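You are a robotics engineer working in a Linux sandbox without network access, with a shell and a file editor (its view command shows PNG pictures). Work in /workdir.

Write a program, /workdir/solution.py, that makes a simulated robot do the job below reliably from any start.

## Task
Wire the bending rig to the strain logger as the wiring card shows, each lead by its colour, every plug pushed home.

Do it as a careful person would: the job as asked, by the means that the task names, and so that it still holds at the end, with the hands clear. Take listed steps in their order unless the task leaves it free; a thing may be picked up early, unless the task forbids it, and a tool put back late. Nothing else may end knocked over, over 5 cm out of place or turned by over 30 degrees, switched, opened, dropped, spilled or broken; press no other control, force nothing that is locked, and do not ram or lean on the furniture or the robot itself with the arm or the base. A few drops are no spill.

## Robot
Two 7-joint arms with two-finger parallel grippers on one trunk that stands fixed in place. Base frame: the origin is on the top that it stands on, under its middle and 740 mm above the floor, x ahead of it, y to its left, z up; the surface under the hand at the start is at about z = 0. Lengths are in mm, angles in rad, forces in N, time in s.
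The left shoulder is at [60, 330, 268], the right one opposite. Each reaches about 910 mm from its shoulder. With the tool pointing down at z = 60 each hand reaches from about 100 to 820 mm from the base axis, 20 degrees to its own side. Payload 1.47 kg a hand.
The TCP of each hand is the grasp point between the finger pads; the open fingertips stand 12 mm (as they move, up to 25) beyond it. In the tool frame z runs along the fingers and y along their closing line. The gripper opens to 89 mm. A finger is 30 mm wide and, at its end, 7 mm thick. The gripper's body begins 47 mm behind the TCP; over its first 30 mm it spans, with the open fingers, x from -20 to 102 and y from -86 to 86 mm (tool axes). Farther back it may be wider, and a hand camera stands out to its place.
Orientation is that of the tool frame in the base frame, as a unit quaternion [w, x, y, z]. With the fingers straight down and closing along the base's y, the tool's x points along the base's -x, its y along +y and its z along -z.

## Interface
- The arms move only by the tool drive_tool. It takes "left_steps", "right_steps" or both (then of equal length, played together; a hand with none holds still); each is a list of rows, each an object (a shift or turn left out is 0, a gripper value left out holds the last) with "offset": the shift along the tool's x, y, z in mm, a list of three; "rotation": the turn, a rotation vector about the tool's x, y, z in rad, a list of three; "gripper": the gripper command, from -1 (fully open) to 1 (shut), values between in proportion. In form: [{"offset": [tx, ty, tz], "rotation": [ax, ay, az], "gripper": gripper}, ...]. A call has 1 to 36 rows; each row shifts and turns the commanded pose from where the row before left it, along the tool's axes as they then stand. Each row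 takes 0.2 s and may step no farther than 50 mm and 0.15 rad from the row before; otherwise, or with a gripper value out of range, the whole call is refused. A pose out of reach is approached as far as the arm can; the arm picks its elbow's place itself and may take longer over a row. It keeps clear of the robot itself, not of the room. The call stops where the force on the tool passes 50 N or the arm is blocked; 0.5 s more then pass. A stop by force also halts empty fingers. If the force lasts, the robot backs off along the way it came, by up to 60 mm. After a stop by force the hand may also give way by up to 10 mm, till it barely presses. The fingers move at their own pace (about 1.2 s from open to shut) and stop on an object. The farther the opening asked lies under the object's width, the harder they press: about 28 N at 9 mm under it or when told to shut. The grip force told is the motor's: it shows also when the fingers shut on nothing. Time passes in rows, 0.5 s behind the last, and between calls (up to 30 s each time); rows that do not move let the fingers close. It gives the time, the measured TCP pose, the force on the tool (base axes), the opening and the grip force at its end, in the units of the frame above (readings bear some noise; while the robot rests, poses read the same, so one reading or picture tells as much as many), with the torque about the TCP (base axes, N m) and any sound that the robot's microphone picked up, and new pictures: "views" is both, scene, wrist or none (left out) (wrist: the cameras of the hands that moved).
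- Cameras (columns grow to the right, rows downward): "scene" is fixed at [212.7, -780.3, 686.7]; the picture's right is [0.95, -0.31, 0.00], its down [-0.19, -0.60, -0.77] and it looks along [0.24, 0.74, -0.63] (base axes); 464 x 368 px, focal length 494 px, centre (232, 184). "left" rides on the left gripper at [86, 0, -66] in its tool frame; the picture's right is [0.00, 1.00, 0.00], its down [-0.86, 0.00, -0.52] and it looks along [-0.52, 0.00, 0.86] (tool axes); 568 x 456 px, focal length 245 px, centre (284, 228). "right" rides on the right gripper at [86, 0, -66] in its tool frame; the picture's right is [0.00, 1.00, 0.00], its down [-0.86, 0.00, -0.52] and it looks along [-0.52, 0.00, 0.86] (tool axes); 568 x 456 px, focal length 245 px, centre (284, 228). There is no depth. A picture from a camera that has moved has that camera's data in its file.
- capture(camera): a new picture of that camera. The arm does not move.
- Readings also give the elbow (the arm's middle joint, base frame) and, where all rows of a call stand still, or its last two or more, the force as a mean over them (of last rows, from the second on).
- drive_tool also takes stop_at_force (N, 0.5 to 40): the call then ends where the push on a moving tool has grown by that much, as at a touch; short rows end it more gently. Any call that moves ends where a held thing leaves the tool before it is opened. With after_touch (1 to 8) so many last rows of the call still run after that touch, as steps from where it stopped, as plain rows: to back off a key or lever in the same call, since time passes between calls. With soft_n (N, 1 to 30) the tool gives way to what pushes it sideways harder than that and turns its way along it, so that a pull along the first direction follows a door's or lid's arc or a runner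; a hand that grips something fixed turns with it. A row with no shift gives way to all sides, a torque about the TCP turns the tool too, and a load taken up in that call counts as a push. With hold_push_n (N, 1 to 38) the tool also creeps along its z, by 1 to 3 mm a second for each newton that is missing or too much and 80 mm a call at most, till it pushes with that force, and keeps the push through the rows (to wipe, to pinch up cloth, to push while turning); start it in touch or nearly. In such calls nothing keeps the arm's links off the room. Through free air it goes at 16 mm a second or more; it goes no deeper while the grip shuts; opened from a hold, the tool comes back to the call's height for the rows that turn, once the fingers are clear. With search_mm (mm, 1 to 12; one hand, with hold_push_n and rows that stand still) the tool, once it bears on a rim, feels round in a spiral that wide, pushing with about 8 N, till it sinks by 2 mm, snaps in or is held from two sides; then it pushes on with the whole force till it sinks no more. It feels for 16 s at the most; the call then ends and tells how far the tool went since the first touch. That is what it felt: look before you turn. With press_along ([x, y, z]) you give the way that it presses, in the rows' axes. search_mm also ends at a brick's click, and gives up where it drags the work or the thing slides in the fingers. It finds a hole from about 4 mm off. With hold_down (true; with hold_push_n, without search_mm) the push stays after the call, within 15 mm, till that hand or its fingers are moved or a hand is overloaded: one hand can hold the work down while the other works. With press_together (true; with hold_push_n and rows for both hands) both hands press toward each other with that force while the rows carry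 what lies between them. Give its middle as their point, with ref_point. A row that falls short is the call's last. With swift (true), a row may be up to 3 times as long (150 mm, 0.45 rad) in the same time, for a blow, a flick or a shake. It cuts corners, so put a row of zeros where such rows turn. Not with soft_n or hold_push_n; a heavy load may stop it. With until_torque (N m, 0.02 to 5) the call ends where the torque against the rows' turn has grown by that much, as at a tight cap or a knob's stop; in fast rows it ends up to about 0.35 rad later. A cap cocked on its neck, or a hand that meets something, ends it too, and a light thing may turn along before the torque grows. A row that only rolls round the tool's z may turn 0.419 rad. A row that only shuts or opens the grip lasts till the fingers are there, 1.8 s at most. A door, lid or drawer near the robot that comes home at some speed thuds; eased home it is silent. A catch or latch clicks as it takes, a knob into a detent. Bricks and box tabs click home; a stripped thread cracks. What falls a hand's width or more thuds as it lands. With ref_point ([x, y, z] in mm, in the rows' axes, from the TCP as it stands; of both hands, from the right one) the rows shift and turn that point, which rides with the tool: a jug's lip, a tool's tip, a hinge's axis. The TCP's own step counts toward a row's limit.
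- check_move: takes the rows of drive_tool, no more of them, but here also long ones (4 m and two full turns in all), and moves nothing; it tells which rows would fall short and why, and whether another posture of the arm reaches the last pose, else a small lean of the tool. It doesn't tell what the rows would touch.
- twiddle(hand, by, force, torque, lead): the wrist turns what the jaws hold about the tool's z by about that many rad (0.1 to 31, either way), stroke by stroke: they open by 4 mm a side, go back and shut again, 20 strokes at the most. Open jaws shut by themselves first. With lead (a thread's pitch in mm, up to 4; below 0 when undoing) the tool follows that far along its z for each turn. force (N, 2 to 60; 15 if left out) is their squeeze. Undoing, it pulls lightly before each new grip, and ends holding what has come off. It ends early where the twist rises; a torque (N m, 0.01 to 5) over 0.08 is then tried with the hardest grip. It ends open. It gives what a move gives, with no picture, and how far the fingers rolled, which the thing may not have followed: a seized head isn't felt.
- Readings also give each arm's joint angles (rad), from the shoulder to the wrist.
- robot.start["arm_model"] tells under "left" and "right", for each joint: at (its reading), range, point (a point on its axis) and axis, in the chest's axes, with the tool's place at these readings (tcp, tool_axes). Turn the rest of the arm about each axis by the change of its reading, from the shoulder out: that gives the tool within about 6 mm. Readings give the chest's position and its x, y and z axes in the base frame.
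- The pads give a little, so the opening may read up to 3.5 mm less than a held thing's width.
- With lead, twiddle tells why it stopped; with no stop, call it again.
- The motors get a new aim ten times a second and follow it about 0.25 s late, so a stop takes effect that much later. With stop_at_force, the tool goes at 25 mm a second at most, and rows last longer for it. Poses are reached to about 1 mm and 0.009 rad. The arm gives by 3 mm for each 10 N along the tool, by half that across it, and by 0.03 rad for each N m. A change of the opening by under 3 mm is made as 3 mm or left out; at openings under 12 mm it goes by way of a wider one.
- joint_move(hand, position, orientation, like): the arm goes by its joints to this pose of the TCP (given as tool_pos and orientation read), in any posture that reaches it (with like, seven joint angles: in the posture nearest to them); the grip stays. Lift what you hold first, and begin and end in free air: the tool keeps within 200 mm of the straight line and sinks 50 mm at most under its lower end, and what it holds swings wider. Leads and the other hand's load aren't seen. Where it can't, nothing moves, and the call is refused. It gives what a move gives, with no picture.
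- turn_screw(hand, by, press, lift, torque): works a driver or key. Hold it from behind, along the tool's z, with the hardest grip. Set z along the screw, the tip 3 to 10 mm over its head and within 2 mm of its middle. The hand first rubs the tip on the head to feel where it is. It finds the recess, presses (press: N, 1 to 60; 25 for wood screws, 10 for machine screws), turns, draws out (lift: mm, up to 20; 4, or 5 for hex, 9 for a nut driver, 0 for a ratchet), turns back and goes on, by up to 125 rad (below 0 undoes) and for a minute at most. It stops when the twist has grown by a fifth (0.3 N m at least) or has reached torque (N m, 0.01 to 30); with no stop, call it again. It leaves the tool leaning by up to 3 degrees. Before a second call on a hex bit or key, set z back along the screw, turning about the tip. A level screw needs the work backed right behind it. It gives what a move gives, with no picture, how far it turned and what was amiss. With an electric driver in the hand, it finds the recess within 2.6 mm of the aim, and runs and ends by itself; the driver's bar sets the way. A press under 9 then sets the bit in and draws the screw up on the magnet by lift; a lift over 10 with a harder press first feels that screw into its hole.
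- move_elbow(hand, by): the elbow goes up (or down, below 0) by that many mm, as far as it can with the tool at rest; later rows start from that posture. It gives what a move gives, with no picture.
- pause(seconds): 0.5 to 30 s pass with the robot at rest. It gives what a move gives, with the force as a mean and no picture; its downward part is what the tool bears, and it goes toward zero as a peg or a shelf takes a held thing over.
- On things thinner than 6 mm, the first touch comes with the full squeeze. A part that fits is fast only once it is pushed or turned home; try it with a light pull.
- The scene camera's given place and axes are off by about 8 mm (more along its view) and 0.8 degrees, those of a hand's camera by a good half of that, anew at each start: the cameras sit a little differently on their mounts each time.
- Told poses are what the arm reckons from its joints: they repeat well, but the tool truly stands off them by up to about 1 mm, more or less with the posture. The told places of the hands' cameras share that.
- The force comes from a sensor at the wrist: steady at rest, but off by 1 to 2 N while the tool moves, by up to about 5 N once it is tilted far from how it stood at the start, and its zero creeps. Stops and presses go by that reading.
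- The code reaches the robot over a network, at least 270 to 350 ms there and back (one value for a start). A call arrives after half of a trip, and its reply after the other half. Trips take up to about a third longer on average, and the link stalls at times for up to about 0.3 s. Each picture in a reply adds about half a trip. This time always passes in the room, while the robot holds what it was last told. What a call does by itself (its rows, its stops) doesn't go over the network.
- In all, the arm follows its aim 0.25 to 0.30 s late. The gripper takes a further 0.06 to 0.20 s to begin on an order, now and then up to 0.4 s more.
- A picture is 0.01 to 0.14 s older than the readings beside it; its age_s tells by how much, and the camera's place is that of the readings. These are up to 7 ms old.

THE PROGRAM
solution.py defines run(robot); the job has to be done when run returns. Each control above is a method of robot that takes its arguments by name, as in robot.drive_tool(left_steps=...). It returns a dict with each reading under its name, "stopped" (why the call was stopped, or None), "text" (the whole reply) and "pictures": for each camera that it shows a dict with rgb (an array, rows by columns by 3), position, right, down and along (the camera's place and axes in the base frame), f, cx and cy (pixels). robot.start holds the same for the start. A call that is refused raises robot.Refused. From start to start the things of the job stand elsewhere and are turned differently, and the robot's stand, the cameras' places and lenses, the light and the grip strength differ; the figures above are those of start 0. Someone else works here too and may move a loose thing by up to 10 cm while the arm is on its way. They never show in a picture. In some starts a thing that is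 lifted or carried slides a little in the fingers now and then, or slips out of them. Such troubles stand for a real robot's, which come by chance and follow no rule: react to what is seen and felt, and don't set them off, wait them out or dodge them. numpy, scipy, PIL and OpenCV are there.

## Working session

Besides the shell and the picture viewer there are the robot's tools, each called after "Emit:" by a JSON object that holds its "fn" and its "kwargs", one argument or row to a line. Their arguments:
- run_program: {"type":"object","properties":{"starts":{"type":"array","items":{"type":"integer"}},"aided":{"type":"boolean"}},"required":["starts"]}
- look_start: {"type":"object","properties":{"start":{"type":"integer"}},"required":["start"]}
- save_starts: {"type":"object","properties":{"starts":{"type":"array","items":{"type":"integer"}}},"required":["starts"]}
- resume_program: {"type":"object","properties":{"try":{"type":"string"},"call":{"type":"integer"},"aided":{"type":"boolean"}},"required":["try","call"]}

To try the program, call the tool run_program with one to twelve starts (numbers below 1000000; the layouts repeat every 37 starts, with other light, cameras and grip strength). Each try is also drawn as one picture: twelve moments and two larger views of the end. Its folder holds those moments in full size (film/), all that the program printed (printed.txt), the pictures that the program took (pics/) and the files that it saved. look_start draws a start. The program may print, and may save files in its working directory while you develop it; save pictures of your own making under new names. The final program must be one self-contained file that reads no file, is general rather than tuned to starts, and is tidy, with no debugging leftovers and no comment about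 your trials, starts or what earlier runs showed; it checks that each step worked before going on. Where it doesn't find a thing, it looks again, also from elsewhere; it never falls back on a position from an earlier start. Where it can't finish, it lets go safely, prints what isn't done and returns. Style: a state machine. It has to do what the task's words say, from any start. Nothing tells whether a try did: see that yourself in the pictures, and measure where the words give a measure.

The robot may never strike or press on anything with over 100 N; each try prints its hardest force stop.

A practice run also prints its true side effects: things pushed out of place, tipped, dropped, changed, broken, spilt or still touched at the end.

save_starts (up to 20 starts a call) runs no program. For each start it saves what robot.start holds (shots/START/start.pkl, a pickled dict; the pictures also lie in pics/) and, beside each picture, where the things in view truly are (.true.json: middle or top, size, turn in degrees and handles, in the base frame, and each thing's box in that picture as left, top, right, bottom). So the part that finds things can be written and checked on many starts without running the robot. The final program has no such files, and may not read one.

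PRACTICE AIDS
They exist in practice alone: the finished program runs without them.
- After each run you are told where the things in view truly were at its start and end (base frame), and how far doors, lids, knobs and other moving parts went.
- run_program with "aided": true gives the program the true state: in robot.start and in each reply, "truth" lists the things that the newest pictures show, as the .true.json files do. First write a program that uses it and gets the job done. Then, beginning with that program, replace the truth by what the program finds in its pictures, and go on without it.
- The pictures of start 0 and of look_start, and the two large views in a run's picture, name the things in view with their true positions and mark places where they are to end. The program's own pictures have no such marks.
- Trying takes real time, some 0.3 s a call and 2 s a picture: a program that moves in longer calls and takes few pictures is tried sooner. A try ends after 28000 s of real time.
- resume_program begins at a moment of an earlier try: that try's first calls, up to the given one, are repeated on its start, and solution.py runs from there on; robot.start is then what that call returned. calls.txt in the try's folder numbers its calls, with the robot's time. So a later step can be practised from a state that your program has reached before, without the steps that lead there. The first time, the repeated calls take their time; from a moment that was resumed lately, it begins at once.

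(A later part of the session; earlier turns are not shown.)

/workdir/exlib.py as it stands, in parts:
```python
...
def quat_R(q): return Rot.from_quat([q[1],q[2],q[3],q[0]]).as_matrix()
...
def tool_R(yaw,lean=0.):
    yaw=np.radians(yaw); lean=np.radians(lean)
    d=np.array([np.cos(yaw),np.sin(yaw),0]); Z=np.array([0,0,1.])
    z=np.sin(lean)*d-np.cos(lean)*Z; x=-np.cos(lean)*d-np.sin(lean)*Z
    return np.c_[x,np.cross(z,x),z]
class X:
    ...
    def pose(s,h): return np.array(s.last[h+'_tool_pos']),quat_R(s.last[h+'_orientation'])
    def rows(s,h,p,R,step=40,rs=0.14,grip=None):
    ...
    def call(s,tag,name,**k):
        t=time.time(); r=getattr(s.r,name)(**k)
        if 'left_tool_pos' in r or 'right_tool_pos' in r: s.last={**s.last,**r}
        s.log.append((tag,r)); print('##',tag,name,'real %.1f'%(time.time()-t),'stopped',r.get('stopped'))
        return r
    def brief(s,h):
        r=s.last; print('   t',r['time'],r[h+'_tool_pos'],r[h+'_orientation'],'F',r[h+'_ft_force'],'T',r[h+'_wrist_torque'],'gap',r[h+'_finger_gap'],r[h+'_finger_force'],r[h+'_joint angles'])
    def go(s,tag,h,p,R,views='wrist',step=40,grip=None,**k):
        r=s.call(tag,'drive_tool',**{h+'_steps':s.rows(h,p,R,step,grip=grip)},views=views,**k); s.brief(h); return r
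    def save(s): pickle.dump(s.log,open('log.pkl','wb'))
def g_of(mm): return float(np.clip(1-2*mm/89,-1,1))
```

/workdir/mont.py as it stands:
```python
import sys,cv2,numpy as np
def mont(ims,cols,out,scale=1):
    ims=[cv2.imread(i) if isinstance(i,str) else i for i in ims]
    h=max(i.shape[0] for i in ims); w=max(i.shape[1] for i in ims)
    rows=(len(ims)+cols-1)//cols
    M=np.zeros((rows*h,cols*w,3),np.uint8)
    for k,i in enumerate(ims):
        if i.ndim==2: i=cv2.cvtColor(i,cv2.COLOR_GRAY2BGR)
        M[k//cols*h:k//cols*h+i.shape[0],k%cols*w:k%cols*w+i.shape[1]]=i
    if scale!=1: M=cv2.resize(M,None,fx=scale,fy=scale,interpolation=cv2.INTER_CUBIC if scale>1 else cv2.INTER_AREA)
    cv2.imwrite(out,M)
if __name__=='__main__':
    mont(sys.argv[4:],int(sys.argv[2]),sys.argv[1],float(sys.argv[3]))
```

View /workdir/tmp/a.png

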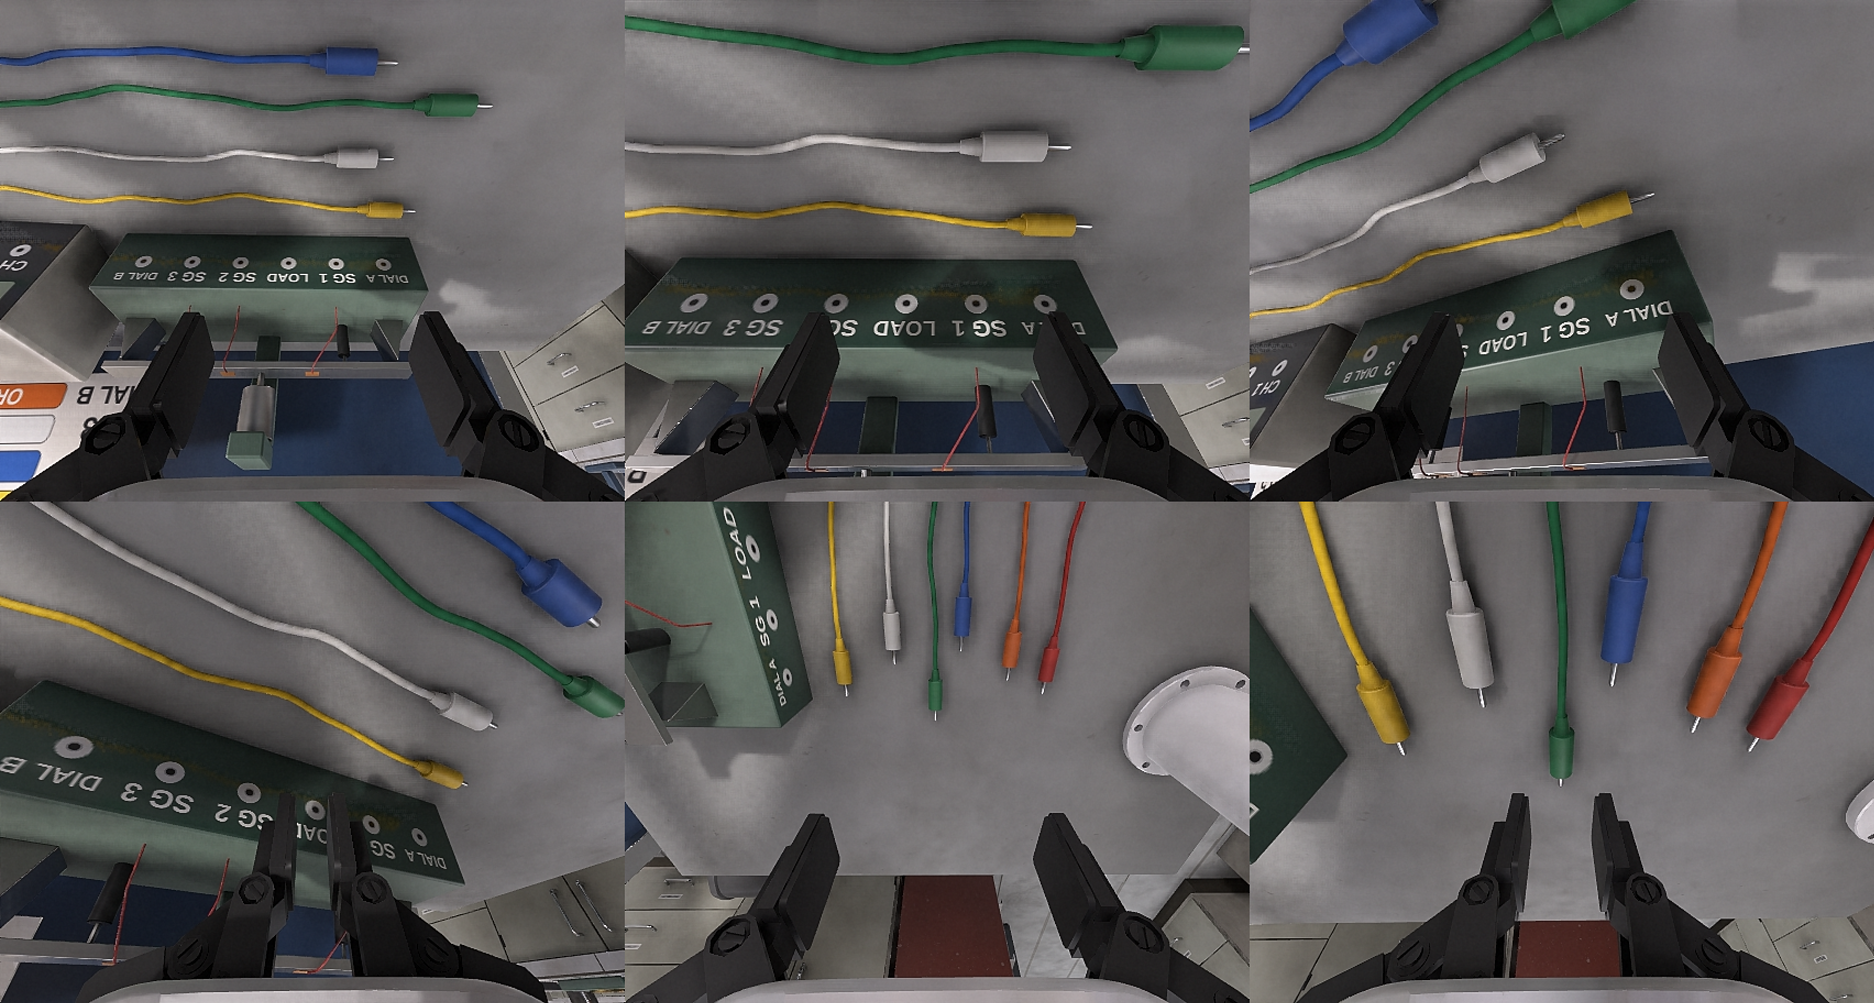

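View /workdir/tmp/b.png

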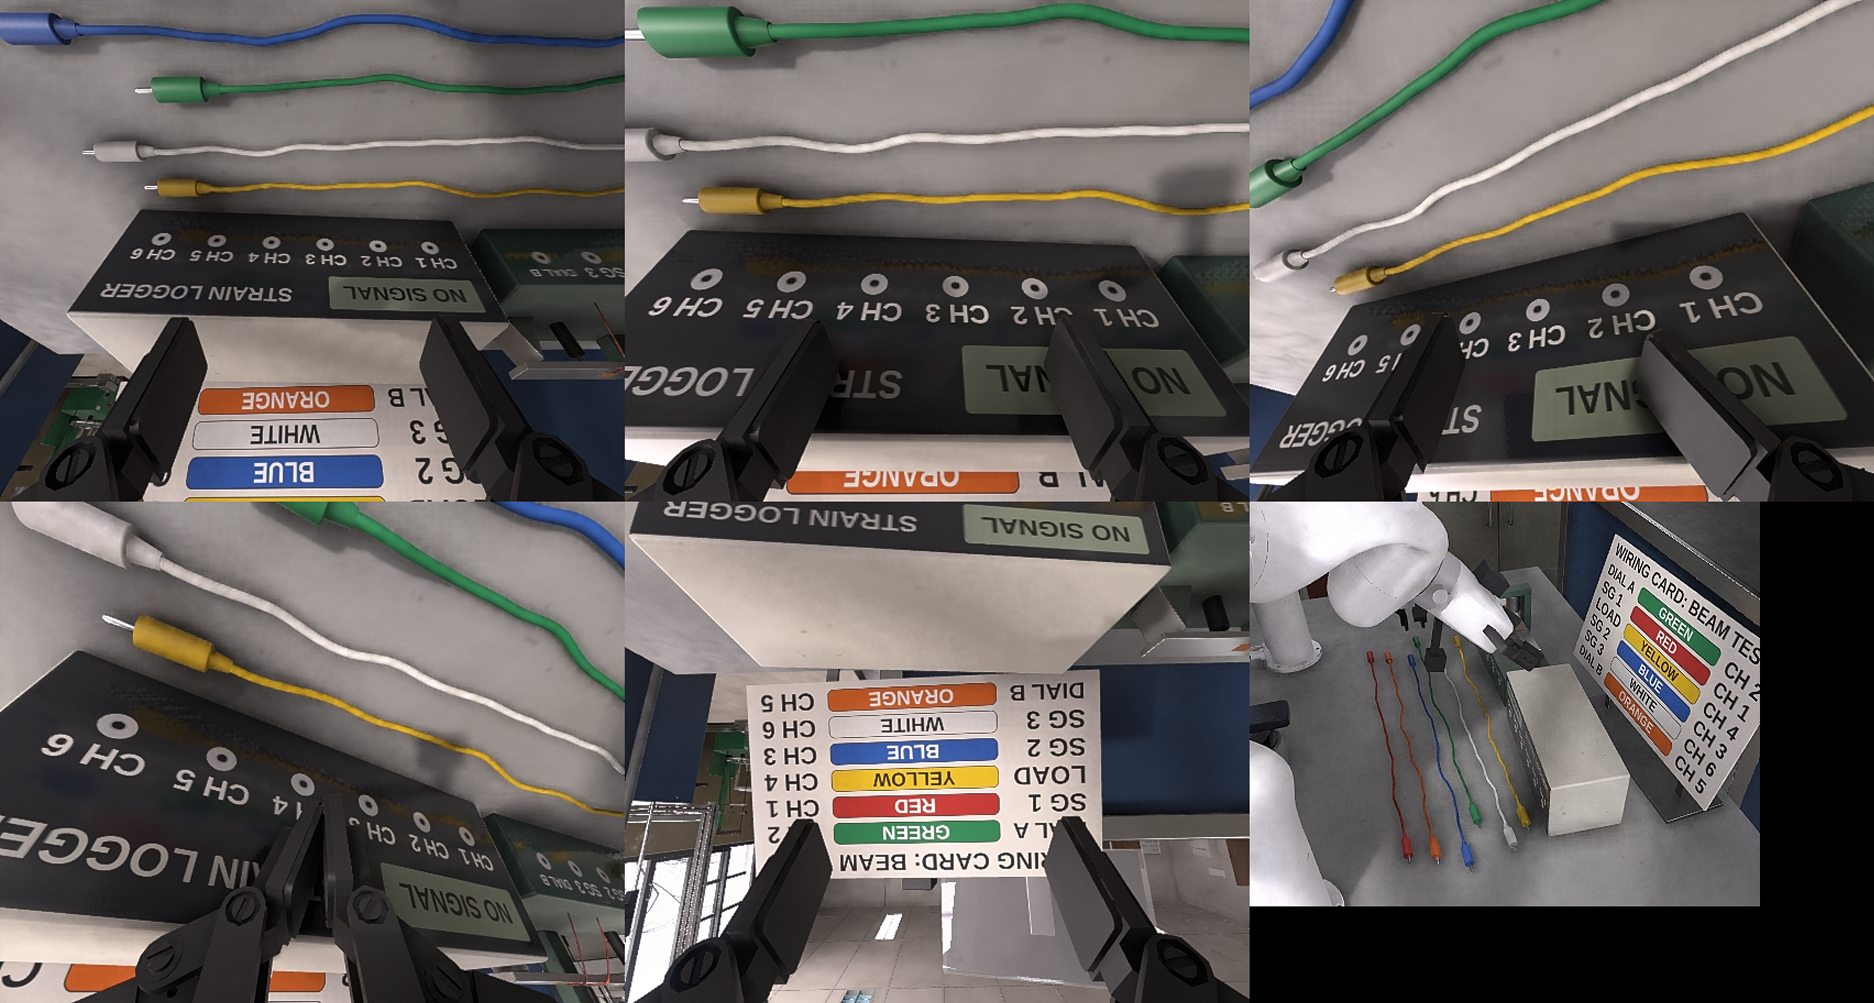

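```bash
cd /workdir && cat > ana.py <<'E'
import pickle,numpy as np,cv2,json
from scipy.optimize import least_squares
from scipy.spatial.transform import Rotation as Rot
from exlib import quat_R
def rings(rgb):
    g=rgb.min(2).astype(np.float32)
    g=cv2.resize(g,None,fx=3,fy=3,interpolation=cv2.INTER_CUBIC); g=cv2.GaussianBlur(g,(0,0),1.5)
    hi=cv2.dilate(g,np.ones((31,31))); lo=cv2.erode(g,np.ones((31,31)))
    m=((g>(hi+lo)/2)&(hi-lo>25)).astype(np.uint8)
    cs,hier=cv2.findContours(m,cv2.RETR_CCOMP,cv2.CHAIN_APPROX_NONE)
    out=[]
    for c,hh in zip(cs,hier[0]):
        if hh[3]>=0 or hh[2]<0 or len(c)<40: continue
        e=cv2.fitEllipse(c); A=cv2.contourArea(c)
        a=np.radians(e[2]); q=(c[:,0]-e[0])@np.array([[np.cos(a),-np.sin(a)],[np.sin(a),np.cos(a)]])/(np.array(e[1])/2)
        err=np.std(np.hypot(*q.T))
        k=cs[hh[2]]; ratio=cv2.contourArea(k)/A
        if err<0.025 and 0.03<ratio<0.25 and np.linalg.norm(k[:,0].mean(0)-e[0])<0.15*e[1][0]:
            out.append(((e[0][0]+.5)/3,(e[0][1]+.5)/3,e[1][0]/3,e[1][1]/3,ratio))
    return np.array(sorted(out))
def ray(p,u,v): 
    d=p['along']+p['right']*(u-p['cx'])/p['f']+p['down']*(v-p['cy'])/p['f']; return d/np.linalg.norm(d)
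def tri(obs):
    A=np.zeros((3,3));b=np.zeros(3)
    for p,u,v in obs:
        d=ray(p,u,v);M=np.eye(3)-np.outer(d,d);A+=M;b+=M@p['position']
    return np.linalg.solve(A,b)
def onz(p,u,v,z): d=ray(p,u,v); return p['position']+d*(z-p['position'][2])/d[2]
def onx(p,u,v,x): d=ray(p,u,v); return p['position']+d*(x-p['position'][0])/d[0]
np.set_printoptions(precision=2,suppress=True,linewidth=170)
E
python3 - <<'E'
from ana import *
log=dict(pickle.load(open('runs/004_start0/log.pkl','rb')))
for k in ['L1','L2','L3','L4','L5','R1','R2','R3','R4']:
    h='left' if k[0]=='L' else 'right'
    p=log[k]['pictures'][h]; R=quat_R(log[k][h+'_orientation'])
    print(k,R.T@(p['position']-log[k][h+'_tool_pos']),(R.T@p['along'])*100,(R.T@p['right'])*100,len(rings(p['rgb'])))
for a,b,h in (('L1','L2','left'),('R1','R2','right')):
    pa,pb=log[a]['pictures'][h],log[b]['pictures'][h]
    ra,rb=rings(pa['rgb']),rings(pb['rgb'])
    print(rb)
    if len(ra)==len(rb):
      for i,j in zip(ra,rb):
        P=tri([(pa,*i[:2]),(pb,*j[:2])]); print(P,j[3]*(P-pb['position'])@pb['along']/pb['f'])
p=log['L1']['pictures']['left']; print(onz(p,126/1.1,234/1.1,0),onz(p,410/1.1,237/1.1,0)); 
x=onz(p,410/1.1,237/1.1,0)[0]; print(onx(p,428/1.1,291/1.1,x),onx(p,384/1.1,264/1.1,x))
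p=log['R1']['pictures']['right']; print(onz(p,141/1.1,209/1.1,0),onz(p,455/1.1,221/1.1,0)); 
x=onz(p,141/1.1,209/1.1,0)[0]; print(onx(p,68/1.1,311/1.1,x),onx(p,161/1.1,239/1.1,x))
E
```

```text
L1 [ 86.56  -0.4  -65.83] [-51.74  -0.07  85.57] [  0.11 100.     0.16] 5
L2 [ 86.59  -0.18 -66.04] [-51.89  -0.1   85.49] [  0.17 100.     0.22] 5
L3 [ 86.98  -0.41 -66.18] [-51.82  -0.05  85.53] [ -0.03 100.     0.04] 5
L4 [ 86.76  -0.43 -66.17] [-51.79  -0.11  85.54] [ 0.06 99.99  0.16] 6
L5 [ 86.49  -0.32 -66.16] [-51.61  -0.09  85.65] [  0.06 100.     0.15] 3
R1 [ 87.46   1.3  -67.41] [-51.81  -0.03  85.53] [  0.08 100.     0.1 ] 8
R2 [ 87.15   1.39 -67.17] [-51.85  -0.1   85.51] [  0.   100.     0.12] 6
R3 [ 87.35   1.17 -66.83] [-51.9    0.1   85.48] [  0.03 100.    -0.1 ] 6
R4 [ 87.63   1.2  -67.37] [-51.75  -0.07  85.57] [  0.11 100.     0.14] 7
[[ 63.04 275.46  13.48  26.19   0.14]
 [127.96 275.65  14.76  23.93   0.13]
 [192.27 275.99  16.08  21.87   0.14]
 [256.04 276.23  16.88  20.18   0.13]
 [319.36 276.48  16.67  20.21   0.14]]
[273.51 228.8  184.15] -7.503140559662219
[464.86  67.72  37.92] 16.59824146313491
[377.39 157.8  104.16] 5.402927330954906
[467.21 178.7   36.28] 14.20072003838407
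[355.62 216.81 120.85] 2.7250691733304038
[[ 74.48 253.91  15.78  30.35   0.12]
 [151.57 256.17  17.22  26.94   0.12]
 [226.96 258.34  18.49  24.28   0.12]
 [300.76 260.42  18.58  23.26   0.12]
 [372.68 262.42  17.07  24.47   0.13]
 [443.27 264.53  15.33  26.67   0.12]]
[463.6   10.81   0.  ] [467.08 300.17  -0.  ]
[467.08 298.73  67.14] [467.08 266.83  36.74]
[ 431.63 -310.59    0.  ] [446.17 -11.52  -0.  ]
[ 431.63 -309.39  109.49] [ 431.63 -275.52   40.9 ]
```

```bash
cd /workdir && cat exlib.py > solution.py; cat >> solution.py <<'E'
def run(robot):
    x=X(robot)
    V=[(330,0,230,0,20),(360,0,150,0,20),(380,0,90,0,10),(380,60,90,-20,10),(380,-60,90,35,10),(380,60,90,35,10),(380,-60,90,-25,10),(380,0,140,0,40),(390,0,80,0,-5),(390,70,60,0,10),(390,-70,60,0,10),(360,0,120,70,10)]
    for h,y0 in (('left',156),('right',-165)):
        for i,(X_,dy,z,yaw,lean) in enumerate(V):
            if h=='right': yaw=-yaw if yaw<60 else yaw; dy=-dy; X_-=25
            x.go(f'{h}{i}',h,[X_,y0+dy,z],tool_R(yaw,lean),grip=g_of(14))
        sg=1 if h=='left' else -1
        x.go('a',h,[330,sg*400,80],tool_R(sg*60,0),views='none')
        for lean,gap in ((0,14),(10,14),(0,26)):
            x.go('b',h,[330,sg*400,36],tool_R(sg*90,lean),views='none',grip=g_of(gap))
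            r=x.call('touch','drive_tool',**{h+'_steps':x.rows(h,[330,sg*400,15],tool_R(sg*90,lean),step=1)},stop_at_force=3,views='both'); x.brief(h); print(r['text'][:200])
            x.call('p','drive_tool',**{h+'_steps':[{},{}]}); x.brief(h)
        x.go('a',h,[330,sg*400,200],tool_R(sg*60,0),views='none')
    x.save()
E
```

```text
(no output)
```

Emit:
{"fn": "run_program", "kwargs": {
  "starts": [0,37]
}}

```text
start 0: the program ran to its end; ended at 101 s after 46 calls; force stops 0; side effects: none; picture: runs/005_start0/film.png
truly, at the start (base frame, mm): green lead middle [332.0, 32.0, 3.0]; green plug middle [333.0, 297.0, 7.0], turned 0.0 degrees; green plug middle [332.0, -233.0, 7.0], turned -1.0 degrees; red lead middle [221.0, 2.0, 3.0]; red plug middle [225.0, 267.0, 7.0], turned -1.0 degrees; red plug middle [219.0, -263.0, 7.0], turned -2.0 degrees; yellow lead middle [411.0, 5.0, 3.0]; yellow plug middle [422.0, 270.0, 7.0], turned 178.0 degrees; yellow plug middle [403.0, -260.0, 7.0], turned -2.0 degrees; blue lead middle [306.0, -39.0, 3.0]; blue plug middle [309.0, 226.0, 7.0], turned -1.0 degrees; blue plug middle [301.0, -304.0, 7.0], turned 179.0 degrees; white lead middle [372.0, -27.0, 3.0]; white plug middle [372.0, 238.0, 7.0], turned -179.0 degrees; white plug middle [371.0, -292.0, 7.0], turned -180.0 degrees; orange lead middle [261.0, -12.0, 3.0]
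truly, at the end (base frame, mm): green plug middle [333.0, 297.0, 7.0], turned 0.0 degrees; green plug middle [332.0, -233.0, 7.0], turned -1.0 degrees; red lead middle [221.0, 2.0, 3.0]; red plug middle [219.0, -263.0, 7.0], turned -2.0 degrees; yellow lead middle [411.0, 5.0, 3.0]; yellow plug middle [403.0, -260.0, 7.0], turned -2.0 degrees; blue lead middle [306.0, -39.0, 3.0]; blue plug middle [301.0, -304.0, 7.0], turned 179.0 degrees; white lead middle [372.0, -27.0, 3.0]; white plug middle [371.0, -292.0, 7.0], turned -180.0 degrees; orange lead middle [261.0, -12.0, 3.0]; orange plug middle [258.0, -277.0, 7.0], turned -1.0 degrees; strain logger middle [496.0, -166.0, 55.0], turned -94.0 degrees; wiring card middle [656.0, -174.0, 158.0], turned -87.0 degrees
.5, 0.866, 0.004]
left_ft_force: [0.1, -0.4, 0.3]
left_wrist_torque: [0.05, 0.01, -0.01]
left_finger_gap: 25.5
left_finger_f
## p drive_tool real 0.9 stopped None
   t 86.9 [329.9, -400.2, 25.5] [0.001, 0.706, 0.708, -0.002] F [0.3, -0.4, 0.3] T [0.05, 0.02, 0.01] gap 13.6 0.1 [1.019, -0.808, -1.517, 2.817, -1.23, 0.878, -0.983]
## b drive_tool real 0.8 stopped None
   t 88.2 [329.4, -399.8, 35.4] [0.063, 0.705, 0.704, -0.058] F [0.2, 0.0, 0.0] T [0.0, 0.03, -0.01] gap 13.6 0.0 [1.037, -0.714, -1.381, 2.845, -1.265, 0.918, -0.822]
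## touch drive_tool real 2.1 stopped stopped in row 10 (right hand): the force on the tool changed by as much as was asked; the commanded pose now lies on the row's line, as far along as the tool got
   t 91.0 [330.2, -400.1, 27.6] [0.06, 0.704, 0.704, -0.063] F [0.1, -0.3, 0.6] T [0.07, 0.04, -0.01] gap 13.6 0.1 [1.089, -0.684, -1.436, 2.833, -1.279, 0.894, -0.805]
time: 91.0
left_tool_pos: [329.4, 398.3, 199.9]
left_orientation: [0.002, -0.5, 0.866, 0.004]
left_ft_force: [0.1, -0.4, 0.4]
left_wrist_torque: [0.05, 0.01, -0.01]
left_finger_gap: 25.5
left_finger_f
## p drive_tool real 0.9 stopped None
   t 92.7 [330.2, -400.1, 27.6] [0.061, 0.704, 0.704, -0.063] F [0.2, -0.4, 0.5] T [0.06, 0.05, -0.01] gap 13.6 0.0 [1.091, -0.682, -1.436, 2.833, -1.279, 0.894, -0.805]
## b drive_tool real 0.8 stopped None
   t 94.0 [329.4, -399.8, 35.7] [-0.001, 0.708, 0.706, 0.003] F [0.0, -0.2, 0.1] T [0.04, 0.0, 0.0] gap 25.5 0.1 [0.967, -0.819, -1.454, 2.826, -1.183, 0.892, -1.011]
## touch drive_tool real 2.4 stopped stopped in row 13 (right hand): the force on the tool changed by as much as was asked; the commanded pose now lies on the row's line, as far along as the tool got
   t 97.5 [329.7, -399.3, 25.4] [0.001, 0.708, 0.707, 0.002] F [0.3, -0.3, 0.6] T [0.05, 0.04, 0.01] gap 25.5 0.0 [1.011, -0.792, -1.515, 2.82, -1.222, 0.853, -0.986]
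time: 97.5
left_tool_pos: [329.4, 398.3, 199.9]
left_orientation: [0.002, -0.5, 0.866, 0.004]
left_ft_force: [0.1, -0.3, 0.4]
left_wrist_torque: [0.04, 0.01, -0.01]
left_finger_gap: 25.5
left_finger_f
## p drive_tool real 0.9 stopped None
   t 99.1 [329.7, -399.2, 25.4] [0.0, 0.708, 0.707, 0.002] F [0.4, -0.3, 0.5] T [0.04, 0.06, 0.01] gap 25.5 0.2 [1.011, -0.792, -1.515, 2.822, -1.222, 0.853, -0.986]
## a drive_tool real 1.2 stopped None
   t 101.0 [330.0, -398.7, 200.2] [0.002, 0.498, 0.867, -0.001] F [0.2, -0.1, 0.2] T [0.02, 0.03, -0.01] gap 25.5 0.0 [0.864, -1.114, -0.876, 2.632, -0.77, 1.464, -1.62]

start 37: the program ran to its end; ended at 100 s after 46 calls; force stops 0; side effects: none; picture: runs/005_start37/film.png
truly, at the start (base frame, mm): green lead middle [332.0, 32.0, 3.0]; green plug middle [333.0, 297.0, 7.0], turned 0.0 degrees; green plug middle [332.0, -233.0, 7.0], turned -1.0 degrees; red lead middle [221.0, 2.0, 3.0]; red plug middle [225.0, 267.0, 7.0], turned -1.0 degrees; red plug middle [219.0, -263.0, 7.0], turned -2.0 degrees; yellow lead middle [411.0, 5.0, 3.0]; yellow plug middle [422.0, 270.0, 7.0], turned 178.0 degrees; yellow plug middle [403.0, -260.0, 7.0], turned -2.0 degrees; blue lead middle [306.0, -39.0, 3.0]; blue plug middle [309.0, 226.0, 7.0], turned -1.0 degrees; blue plug middle [301.0, -304.0, 7.0], turned 179.0 degrees; white lead middle [372.0, -27.0, 3.0]; white plug middle [372.0, 238.0, 7.0], turned -179.0 degrees; white plug middle [371.0, -292.0, 7.0], turned -180.0 degrees; orange lead middle [261.0, -12.0, 3.0]
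truly, at the end (base frame, mm): green lead middle [332.0, 32.0, 3.0]; green plug middle [333.0, 297.0, 7.0], turned 0.0 degrees; green plug middle [332.0, -233.0, 7.0], turned -1.0 degrees; red lead middle [221.0, 2.0, 3.0]; red plug middle [225.0, 267.0, 7.0], turned -1.0 degrees; red plug middle [219.0, -263.0, 7.0], turned -2.0 degrees; yellow lead middle [411.0, 5.0, 3.0]; yellow plug middle [422.0, 270.0, 7.0], turned 178.0 degrees; yellow plug middle [403.0, -260.0, 7.0], turned -2.0 degrees; blue lead middle [306.0, -39.0, 3.0]; blue plug middle [309.0, 226.0, 7.0], turned -1.0 degrees; blue plug middle [301.0, -304.0, 7.0], turned 179.0 degrees; white lead middle [372.0, -27.0, 3.0]; white plug middle [372.0, 238.0, 7.0], turned -179.0 degrees; white plug middle [371.0, -292.0, 7.0], turned -180.0 degrees; orange lead middle [261.0, -12.0, 3.0]
0.001]
left_ft_force: [0.0, 0.1, 0.0]
left_wrist_torque: [-0.02, 0.01, 0.0]
left_finger_gap: 26.3
left_finger_forc
## p drive_tool real 0.9 stopped None
   t 84.5 [330.5, -399.0, 25.2] [0.002, 0.705, 0.71, 0.001] F [0.1, 0.7, 0.0] T [-0.09, -0.01, 0.0] gap 13.7 0.1 [1.019, -0.812, -1.518, 2.819, -1.237, 0.874, -0.983]
## b drive_tool real 0.8 stopped None
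   t 86.0 [330.3, -400.2, 35.8] [0.06, 0.705, 0.704, -0.063] F [-0.3, 0.3, -0.1] T [-0.04, -0.06, 0.0] gap 13.7 0.0 [1.051, -0.71, -1.384, 2.836, -1.251, 0.927, -0.826]
## touch drive_tool real 2.0 stopped stopped in row 10 (right hand): the force on the tool changed by as much as was asked; the commanded pose now lies on the row's line, as far along as the tool got
   t 88.9 [329.8, -400.8, 27.3] [0.06, 0.705, 0.704, -0.062] F [-0.7, 0.0, 1.4] T [-0.06, -0.09, 0.01] gap 13.7 0.1 [1.086, -0.688, -1.436, 2.834, -1.281, 0.894, -0.808]
time: 88.9
left_tool_pos: [329.7, 400.2, 200.1]
left_orientation: [0.0, -0.5, 0.866, -0.001]
left_ft_force: [0.1, 0.1, 0.1]
left_wrist_torque: [-0.02, 0.03, 0.0]
left_finger_gap: 26.3
left_finger_forc
## p drive_tool real 1.3 stopped None
   t 91.3 [329.9, -400.6, 27.3] [0.06, 0.705, 0.704, -0.062] F [-1.5, 0.1, 4.0] T [-0.09, -0.12, 0.02] gap 13.7 0.1 [1.086, -0.686, -1.438, 2.834, -1.281, 0.894, -0.806]
## b drive_tool real 0.7 stopped None
   t 92.6 [329.6, -399.9, 35.8] [0.001, 0.707, 0.707, 0.002] F [0.0, 0.9, -0.2] T [-0.12, -0.02, 0.0] gap 25.6 0.0 [0.967, -0.817, -1.454, 2.826, -1.187, 0.892, -1.009]
## touch drive_tool real 2.3 stopped stopped in row 12 (right hand): the force on the tool changed by as much as was asked; the commanded pose now lies on the row's line, as far along as the tool got
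   t 95.9 [329.9, -399.6, 25.3] [0.001, 0.707, 0.707, 0.001] F [-0.4, 0.4, 0.2] T [-0.05, -0.05, 0.0] gap 25.6 0.3 [1.009, -0.792, -1.515, 2.822, -1.225, 0.853, -0.986]
time: 95.9
left_tool_pos: [329.7, 400.2, 200.1]
left_orientation: [0.0, -0.5, 0.866, -0.001]
left_ft_force: [-0.2, 0.0, -0.1]
left_wrist_torque: [0.0, -0.02, -0.01]
left_finger_gap: 26.3
left_finger_f
## p drive_tool real 0.8 stopped None
   t 97.4 [329.9, -399.6, 25.3] [0.002, 0.707, 0.707, 0.002] F [-0.5, 0.7, 0.4] T [-0.1, -0.08, 0.01] gap 25.6 0.1 [1.009, -0.792, -1.515, 2.822, -1.227, 0.853, -0.986]
## a drive_tool real 1.2 stopped None
   t 99.3 [329.5, -400.1, 199.6] [-0.003, 0.501, 0.866, 0.002] F [-0.1, 0.2, -0.3] T [-0.04, -0.04, -0.01] gap 25.6 0.2 [0.867, -1.117, -0.887, 2.627, -0.768, 1.47, -1.62]
```

```bash
cd /workdir && for s in 0 37; do grep -A1 '## touch' runs/005_start$s/printed.txt | grep '^   t' | cut -c1-130; done; cat > ba1.py <<'E'
from ana import *
import sys
for s in (0,37):
  log=dict(pickle.load(open(f'runs/005_start{s}/log.pkl','rb')))
  for h,box in (('left',[466,156,0,36,44]),('right',[438,-165,-0.05,40,44])):
    def socks(b): return np.array([[b[0]-np.sin(b[2])*(k-2.5)*b[4],b[1]+np.cos(b[2])*(k-2.5)*b[4],b[3]] for k in range(6)])
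    def proj(p,c,P):
        R=np.c_[p['right'],p['down'],p['along']]; q=((P-p['position'])@R-c[:3])@Rot.from_rotvec(c[3:6]).as_matrix()
        n=q[...,:2]/q[...,2:]; r2=(n*n).sum(-1,keepdims=True)
        return n*(1+c[7]*r2)*p['f']*(1+c[6])+[p['cx']+c[8],p['cy']+c[9]]
    obs=[]
    for i in range(12):
        p=log[f'{h}{i}']['pictures'][h]; rr=rings(p['rgb']); U=proj(p,np.zeros(10),socks(box))
        for k,u in enumerate(U):
            if len(rr):
                d=np.linalg.norm(rr[:,:2]-u,axis=1)
                if d.min()<14: obs.append((p,k,rr[d.argmin(),:2],i))
    for name,pr in (('6dof',[1e-6]*4),('+f',[.05,1e-6,1e-6,1e-6]),('+k',[.05,.1,1e-6,1e-6]),('+c',[.05,.1,10,10])):
        sig=np.r_[[5]*3,[.01]*3,pr]
        def res(v): 
            S=socks(v[10:]); return np.r_[np.concatenate([proj(p,v[:10]*sig,S[k])-u for p,k,u,i in obs])/.3,v[:10]]
        o=least_squares(res,np.r_[np.zeros(10),box],loss='soft_l1'); c=o.x[:10]*sig
        r=o.fun[:-10]*.3
        print(s,h,name,len(obs),'rms %.2f med %.2f'%(r.std(),np.median(abs(r))),c[:3],np.degrees(c[3:6]),c[6:8]*100,c[8:],o.x[10:]*[1,1,57.3,1,1])
    print('   per view',[tuple(np.round(np.median([r.reshape(-1,2)[j] for j,ob in enumerate(obs) if ob[3]==i],0),1).tolist()) for i in sorted(set(ob[3] for ob in obs))])
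E
python3 ba1.py; P=runs/005_start0/pics; ls $P/*left.png | wc -l; python3 mont.py tmp/a.png 4 0.8 $(ls $P/*left.png | sed -n '2p;9p;11p;13p;14p;15p') $(ls $P/*scene.png | sed -n '5,6p')
```

```text
   t 31.8 [331.4, 400.3, 25.3] [0.001, -0.706, 0.708, 0.001] F [-0.2, -0.1, 0.5] T [0.01, -0.05, 0.0] gap 14.5 0.1 [0.284, -0.162,
   t 37.7 [329.7, 400.1, 27.4] [0.061, -0.704, 0.705, 0.061] F [0.0, 0.1, 0.6] T [-0.04, 0.0, 0.0] gap 14.5 0.0 [0.152, -0.164, -0
   t 44.1 [330.2, 401.0, 25.1] [0.001, 0.708, -0.706, 0.001] F [0.0, 0.3, 0.5] T [-0.04, -0.01, 0.0] gap 25.5 0.1 [0.274, -0.164, 
   t 85.3 [330.0, -400.2, 25.5] [0.0, 0.706, 0.708, -0.001] F [0.2, -0.2, 0.4] T [0.05, 0.01, 0.01] gap 13.6 0.2 [1.019, -0.81, -1
   t 91.0 [330.2, -400.1, 27.6] [0.06, 0.704, 0.704, -0.063] F [0.1, -0.3, 0.6] T [0.07, 0.04, -0.01] gap 13.6 0.1 [1.089, -0.684,
   t 97.5 [329.7, -399.3, 25.4] [0.001, 0.708, 0.707, 0.002] F [0.3, -0.3, 0.6] T [0.05, 0.04, 0.01] gap 25.5 0.0 [1.011, -0.792, 
   t 32.4 [331.0, 399.7, 25.3] [0.001, -0.706, 0.708, 0.001] F [0.0, 0.1, 0.2] T [-0.03, -0.01, 0.0] gap 14.4 0.0 [0.328, -0.169, 
   t 38.3 [329.7, 399.7, 27.3] [-0.059, 0.706, -0.703, -0.061] F [-0.1, -0.5, 0.2] T [0.03, -0.02, 0.0] gap 14.4 0.0 [0.199, -0.16
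   t 44.7 [330.0, 400.1, 25.0] [-0.001, 0.708, -0.707, -0.001] F [0.1, -0.4, 0.4] T [0.03, 0.01, 0.01] gap 26.3 0.1 [0.316, -0.169
   t 83.0 [330.6, -399.1, 25.2] [0.002, 0.705, 0.71, 0.001] F [0.0, 0.4, 0.2] T [-0.06, -0.03, 0.0] gap 13.7 0.1 [1.019, -0.812, -
   t 88.9 [329.8, -400.8, 27.3] [0.06, 0.705, 0.704, -0.062] F [-0.7, 0.0, 1.4] T [-0.06, -0.09, 0.01] gap 13.7 0.1 [1.086, -0.688
   t 95.9 [329.9, -399.6, 25.3] [0.001, 0.707, 0.707, 0.001] F [-0.4, 0.4, 0.2] T [-0.05, -0.05, 0.0] gap 25.6 0.3 [1.009, -0.792,
0 left 6dof 41 rms 0.31 med 0.15 [-0.86 -3.74 -6.77] [0.06 0.6  0.  ] [-0. -0.] [ 0. -0.] [458.75 158.39  -0.69  39.15  44.21]
0 left +f 41 rms 0.31 med 0.13 [-0.8  -3.81 -6.02] [0.08 0.6  0.01] [-0.38 -0.  ] [-0. -0.] [458.76 158.43  -0.7   38.94  44.24]
0 left +k 41 rms 0.31 med 0.13 [-0.8  -3.79 -5.86] [0.09 0.6  0.01] [-0.44 -0.05] [-0.  0.] [458.74 158.44  -0.69  38.95  44.23]
0 left +c 41 rms 0.30 med 0.13 [-1.28 -4.19 -5.81] [ 0.37  0.62 -0.02] [-0.6  -0.12] [-0.53 -1.6 ] [458.74 158.43  -0.64  38.81  44.27]
   per view [(-0.1, -0.0), (-0.2, 0.1), (0.0, -0.5), (0.5, 0.1), (0.1, 0.0), (-0.3, 0.2), (-0.7, 0.6), (0.1, -0.1), (0.2, -0.1), (-0.0, -0.1), (0.2, -0.0), (-0.0, 0.2)]
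0 right 6dof 38 rms 0.37 med 0.14 [-1.6  -2.71  5.5 ] [-0.3   0.14  0.52] [ 0. -0.] [ 0. -0.] [ 436.06 -161.97   -3.45   40.72   44.02]
0 right +f 38 rms 0.37 med 0.14 [-1.71 -2.6   4.24] [-0.35  0.15  0.52] [ 0.63 -0.  ] [-0.  0.] [ 436.01 -162.02   -3.45   41.13   43.98]
0 right +k 38 rms 0.37 med 0.14 [-1.73 -2.53  4.52] [-0.34  0.16  0.52] [ 0.54 -0.17] [-0.  0.] [ 435.97 -162.     -3.45   41.18   43.98]
0 right +c 38 rms 0.36 med 0.13 [-1.93 -2.45  4.76] [-0.38  0.08  0.52] [ 0.38 -0.04] [-0.68  0.23] [ 435.93 -161.97   -3.42   41.23   43.97]
   per view [(-0.0, 0.2), (-0.1, -0.0), (-1.0, -0.0), (0.7, -0.1), (0.5, -0.2), (0.1, -0.0), (-0.7, 0.1), (0.0, 0.2), (0.1, 0.3), (0.0, -0.3), (0.1, 0.1)]
37 left 6dof 35 rms 0.24 med 0.10 [6.22 6.58 2.16] [ 0.35 -0.05  0.6 ] [-0.  0.] [ 0. -0.] [458.02 158.27  -0.63  39.97  44.07]
37 left +f 35 rms 0.24 med 0.10 [6.22 6.58 2.18] [ 0.35 -0.05  0.6 ] [-0.01  0.  ] [-0. -0.] [458.02 158.27  -0.63  39.97  44.07]
37 left +k 35 rms 0.24 med 0.10 [6.15 6.48 1.62] [ 0.34 -0.03  0.6 ] [0.18 0.32] [-0. -0.] [458.06 158.27  -0.63  39.87  44.08]
37 left +c 35 rms 0.21 med 0.11 [5.77 6.45 1.47] [ 0.28 -0.12  0.59] [0.28 0.25] [-0.93  0.17] [458.18 158.26  -0.57  39.86  44.1 ]
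   per view [(-0.1, -0.2), (-0.1, 0.1), (0.2, 0.2), (0.2, 0.1), (0.1, 0.1), (-0.7, -0.1), (-0.3, -0.2), (0.0, -0.0), (0.1, -0.2), (0.2, 0.1), (-0.3, 0.1), (0.1, 0.0)]
37 right 6dof 37 rms 0.29 med 0.17 [-4.61  0.11 -3.96] [-0.09  0.17  0.31] [ 0. -0.] [ 0. -0.] [ 435.87 -161.92   -3.64   39.48   44.04]
37 right +f 37 rms 0.29 med 0.16 [-4.61  0.14 -4.27] [-0.1   0.18  0.32] [ 0.16 -0.  ] [-0.  0.] [ 435.88 -161.92   -3.65   39.56   44.03]
37 right +k 37 rms 0.27 med 0.14 [-4.24  0.36 -2.8 ] [-0.02  0.08  0.33] [-0.43 -0.49] [-0.  0.] [ 435.7  -161.93   -3.63   39.54   44.01]
37 right +c 37 rms 0.27 med 0.13 [-4.14  0.27 -2.89] [0.05 0.12 0.32] [-0.43 -0.44] [ 0.27 -0.41] [ 435.72 -161.92   -3.64   39.53   44.02]
   per view [(0.2, 0.3), (-0.1, -0.1), (0.0, 0.4), (0.1, -0.2), (0.0, -0.1), (-0.1, -0.1), (-0.2, -0.1), (-0.0, -0.0), (0.1, -0.2), (0.3, 1.0), (0.2, -0.1), (-0.1, 0.2)]
16
```

View /workdir/tmp/a.png

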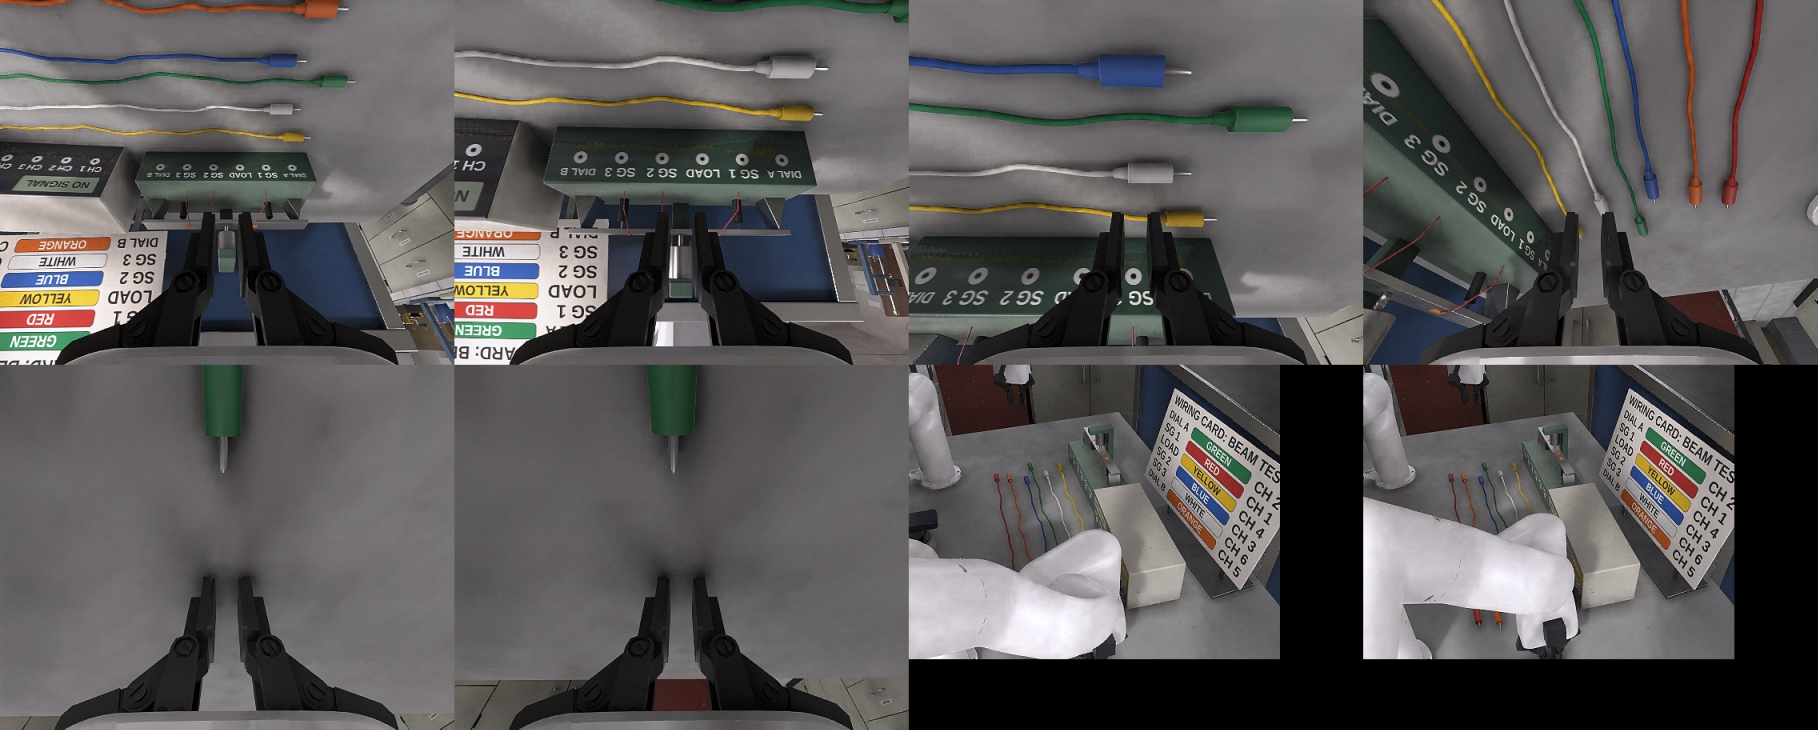

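```bash
cd /workdir && python3 - <<'E'
from ana import *
from mont import mont
log=dict(pickle.load(open('runs/005_start0/log.pkl','rb')))
c=np.r_[-0.86,-3.74,-6.77,np.radians([.06,.6,0])]
def proj(p,P):
    R=np.c_[p['right'],p['down'],p['along']]; q=((P-p['position'])@R-c[:3])@Rot.from_rotvec(c[3:6]).as_matrix()
    return q[...,:2]/q[...,2:]*p['f']+[p['cx']-.5,p['cy']-.5]
ims=[]
for k,(x0,y0) in (('left8',(309,226)),('left9',(309,226)),('left9',(372,238))):
    p=log[k]['pictures']['left']
    Y,X=np.meshgrid(np.arange(-45,45,.1)+y0,np.arange(-12,12,.1)+x0)
    U=proj(p,np.dstack([X,Y,X*0+7])).astype(np.float32)
    im=cv2.remap(p['rgb'][...,::-1].copy(),U[...,0],U[...,1],cv2.INTER_CUBIC)
    for t in range(0,900,50): cv2.line(im,(t,0),(t,40 if t==450 else 20),(0,255,255),1)
    ims.append(im); print(p['position'])
mont(ims,1,'tmp/a.png')
E
cat exlib.py > solution.py; cat >> solution.py <<'E'
def run(robot):
    import sys; sys.stdout=open('out.txt','w')
    x=X(robot)
    LEAN=8
    def job(h,pc,yaw,box,k,dy=0,dz=0,search=True):
        d=np.array([np.cos(np.radians(yaw)),np.sin(np.radians(yaw)),0]); R=tool_R(yaw,LEAN)
        hold=np.array([-6.,0,20.5])   # plug body centre in the tool frame
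        pc=np.array([*pc,7.])
        x.go('above',h,pc-R@hold+[0,0,70],R,grip=g_of(26))
        x.go('down',h,pc-R@hold,R,step=20)
        x.call('close','drive_tool',**{h+'_steps':[{'gripper':1},{}]},views='wrist'); x.brief(h)
        x.go('up',h,pc-R@hold+[0,0,50],R,step=20)
        a=np.radians(box[2]); n=np.array([np.cos(a),np.sin(a),0]); t=np.array([-n[1],n[0],0])
        S=np.array([box[0],box[1],40+dz])+t*((2.5-k)*44+dy); R=tool_R(box[2],LEAN)
        x.go('carry',h,S-n*80-R@hold+[0,0,17],R,step=20,views='both')
        x.go('pre',h,S-n*35-R@hold,R,step=10)
        r=x.go('touch',h,S-n*12-R@hold,R,step=2,stop_at_force=4); print(r['stopped'])
        r=x.call('search','drive_tool',**{h+'_steps':[{}]*3},hold_push_n=30,search_mm=4,press_along=[float(v) for v in R.T@n],views='wrist'); x.brief(h)
        print({k:v for k,v in r.items() if not k.startswith(('left_','right_','chest','pict','text','truth'))})
        p,Rm=x.pose(h); e=p+Rm@hold-S; print('rel',e@n,e@t,e[2])
        x.call('open','drive_tool',**{h+'_steps':[{'gripper':g_of(26)},{}]},views='wrist'); x.brief(h)
        x.go('away',h,x.pose(h)[0]-R[:,2]*70,R,step=20,views='both')
    job('left',(422,270),88,(458.3,158.3,-.65),2)
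    tr=[t for t in x.last['truth'] if t['name']=='yellow plug']; print(tr)
    t=min(tr,key=lambda t:t['centre'][1])
    x.go('park','left',[330,300,220],tool_R(0,LEAN),views='none')
    job('right',(371,-292),-90,(435.9,-161.9,-3.5),5,dy=2,dz=1.5)
    print([t for t in x.last['truth'] if t['name']=='white plug'])
    x.save(); sys.stdout.flush()
E
```

```text
[309.  154.8 152.9]
[294.2 226.6 110.3]
[294.2 226.6 110.3]
```

View /workdir/tmp/a.png

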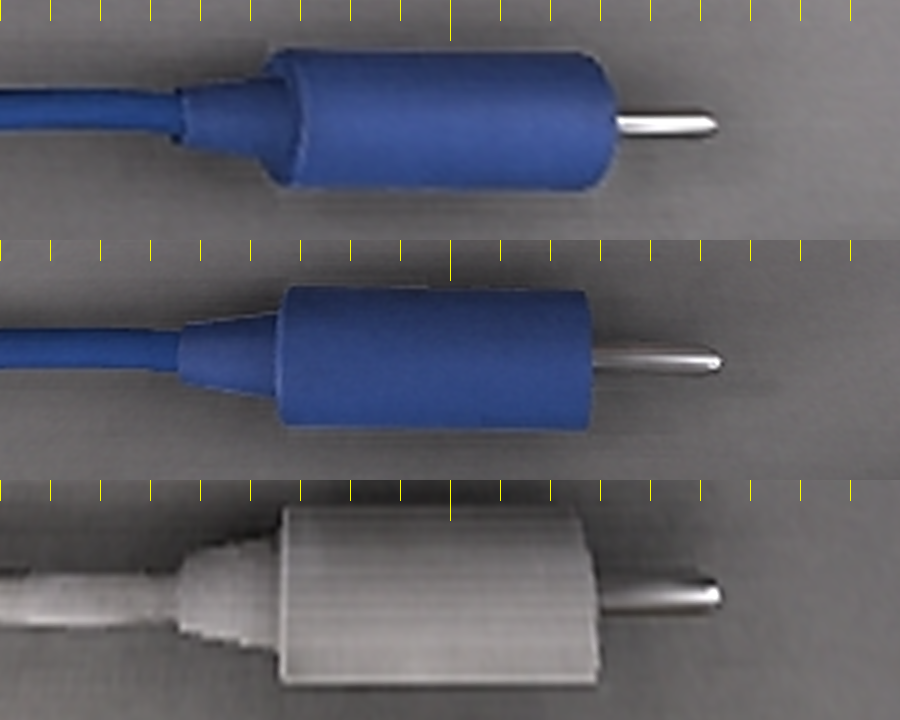

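```bash
cd /workdir && sed -i 's/LEAN=8/LEAN=5/; s/-6.,0,20.5/-6.,0,21.2/' solution.py
```

```text
(no output)
```

Emit:
{"fn": "run_program", "kwargs": {
  "starts": [0],
  "aided": true
}}

```text
start 0: the program ran to its end; ended at 82 s after 21 calls; force stops 1, the hardest at 108 N; side effects: none; picture: runs/006_start0/film.png
truly, at the start (base frame, mm): green lead middle [332.0, 32.0, 3.0]; green plug middle [333.0, 297.0, 7.0], turned 0.0 degrees; green plug middle [332.0, -233.0, 7.0], turned -1.0 degrees; red lead middle [221.0, 2.0, 3.0]; red plug middle [225.0, 267.0, 7.0], turned -1.0 degrees; red plug middle [219.0, -263.0, 7.0], turned -2.0 degrees; yellow lead middle [411.0, 5.0, 3.0]; yellow plug middle [422.0, 270.0, 7.0], turned 178.0 degrees; yellow plug middle [403.0, -260.0, 7.0], turned -2.0 degrees; blue lead middle [306.0, -39.0, 3.0]; blue plug middle [309.0, 226.0, 7.0], turned -1.0 degrees; blue plug middle [301.0, -304.0, 7.0], turned 179.0 degrees; white lead middle [372.0, -27.0, 3.0]; white plug middle [372.0, 238.0, 7.0], turned -179.0 degrees; white plug middle [371.0, -292.0, 7.0], turned -180.0 degrees; orange lead middle [261.0, -12.0, 3.0]
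truly, at the end (base frame, mm): green lead middle [332.0, 32.0, 3.0]; green plug middle [333.0, 297.0, 7.0], turned 0.0 degrees; green plug middle [332.0, -233.0, 7.0], turned -1.0 degrees; red lead middle [221.0, 2.0, 3.0]; red plug middle [219.0, -263.0, 7.0], turned -2.0 degrees; yellow lead middle [411.0, 5.0, 3.0]; yellow plug middle [422.0, 270.0, 7.0], turned -3.0 degrees; yellow plug middle [402.0, -260.0, 7.0], turned 178.0 degrees; blue lead middle [306.0, -39.0, 3.0]; blue plug middle [301.0, -304.0, 7.0], turned 179.0 degrees; white lead middle [372.0, -27.0, 3.0]; white plug middle [372.0, 238.0, 7.0], turned -179.0 degrees; white plug middle [371.0, -292.0, 7.0], turned -180.0 degrees; orange lead middle [261.0, -12.0, 3.0]; orange plug middle [258.0, -277.0, 7.0], turned -1.0 degrees; strain logger middle [496.0, -166.0, 55.0], turned -94.0 degrees
```

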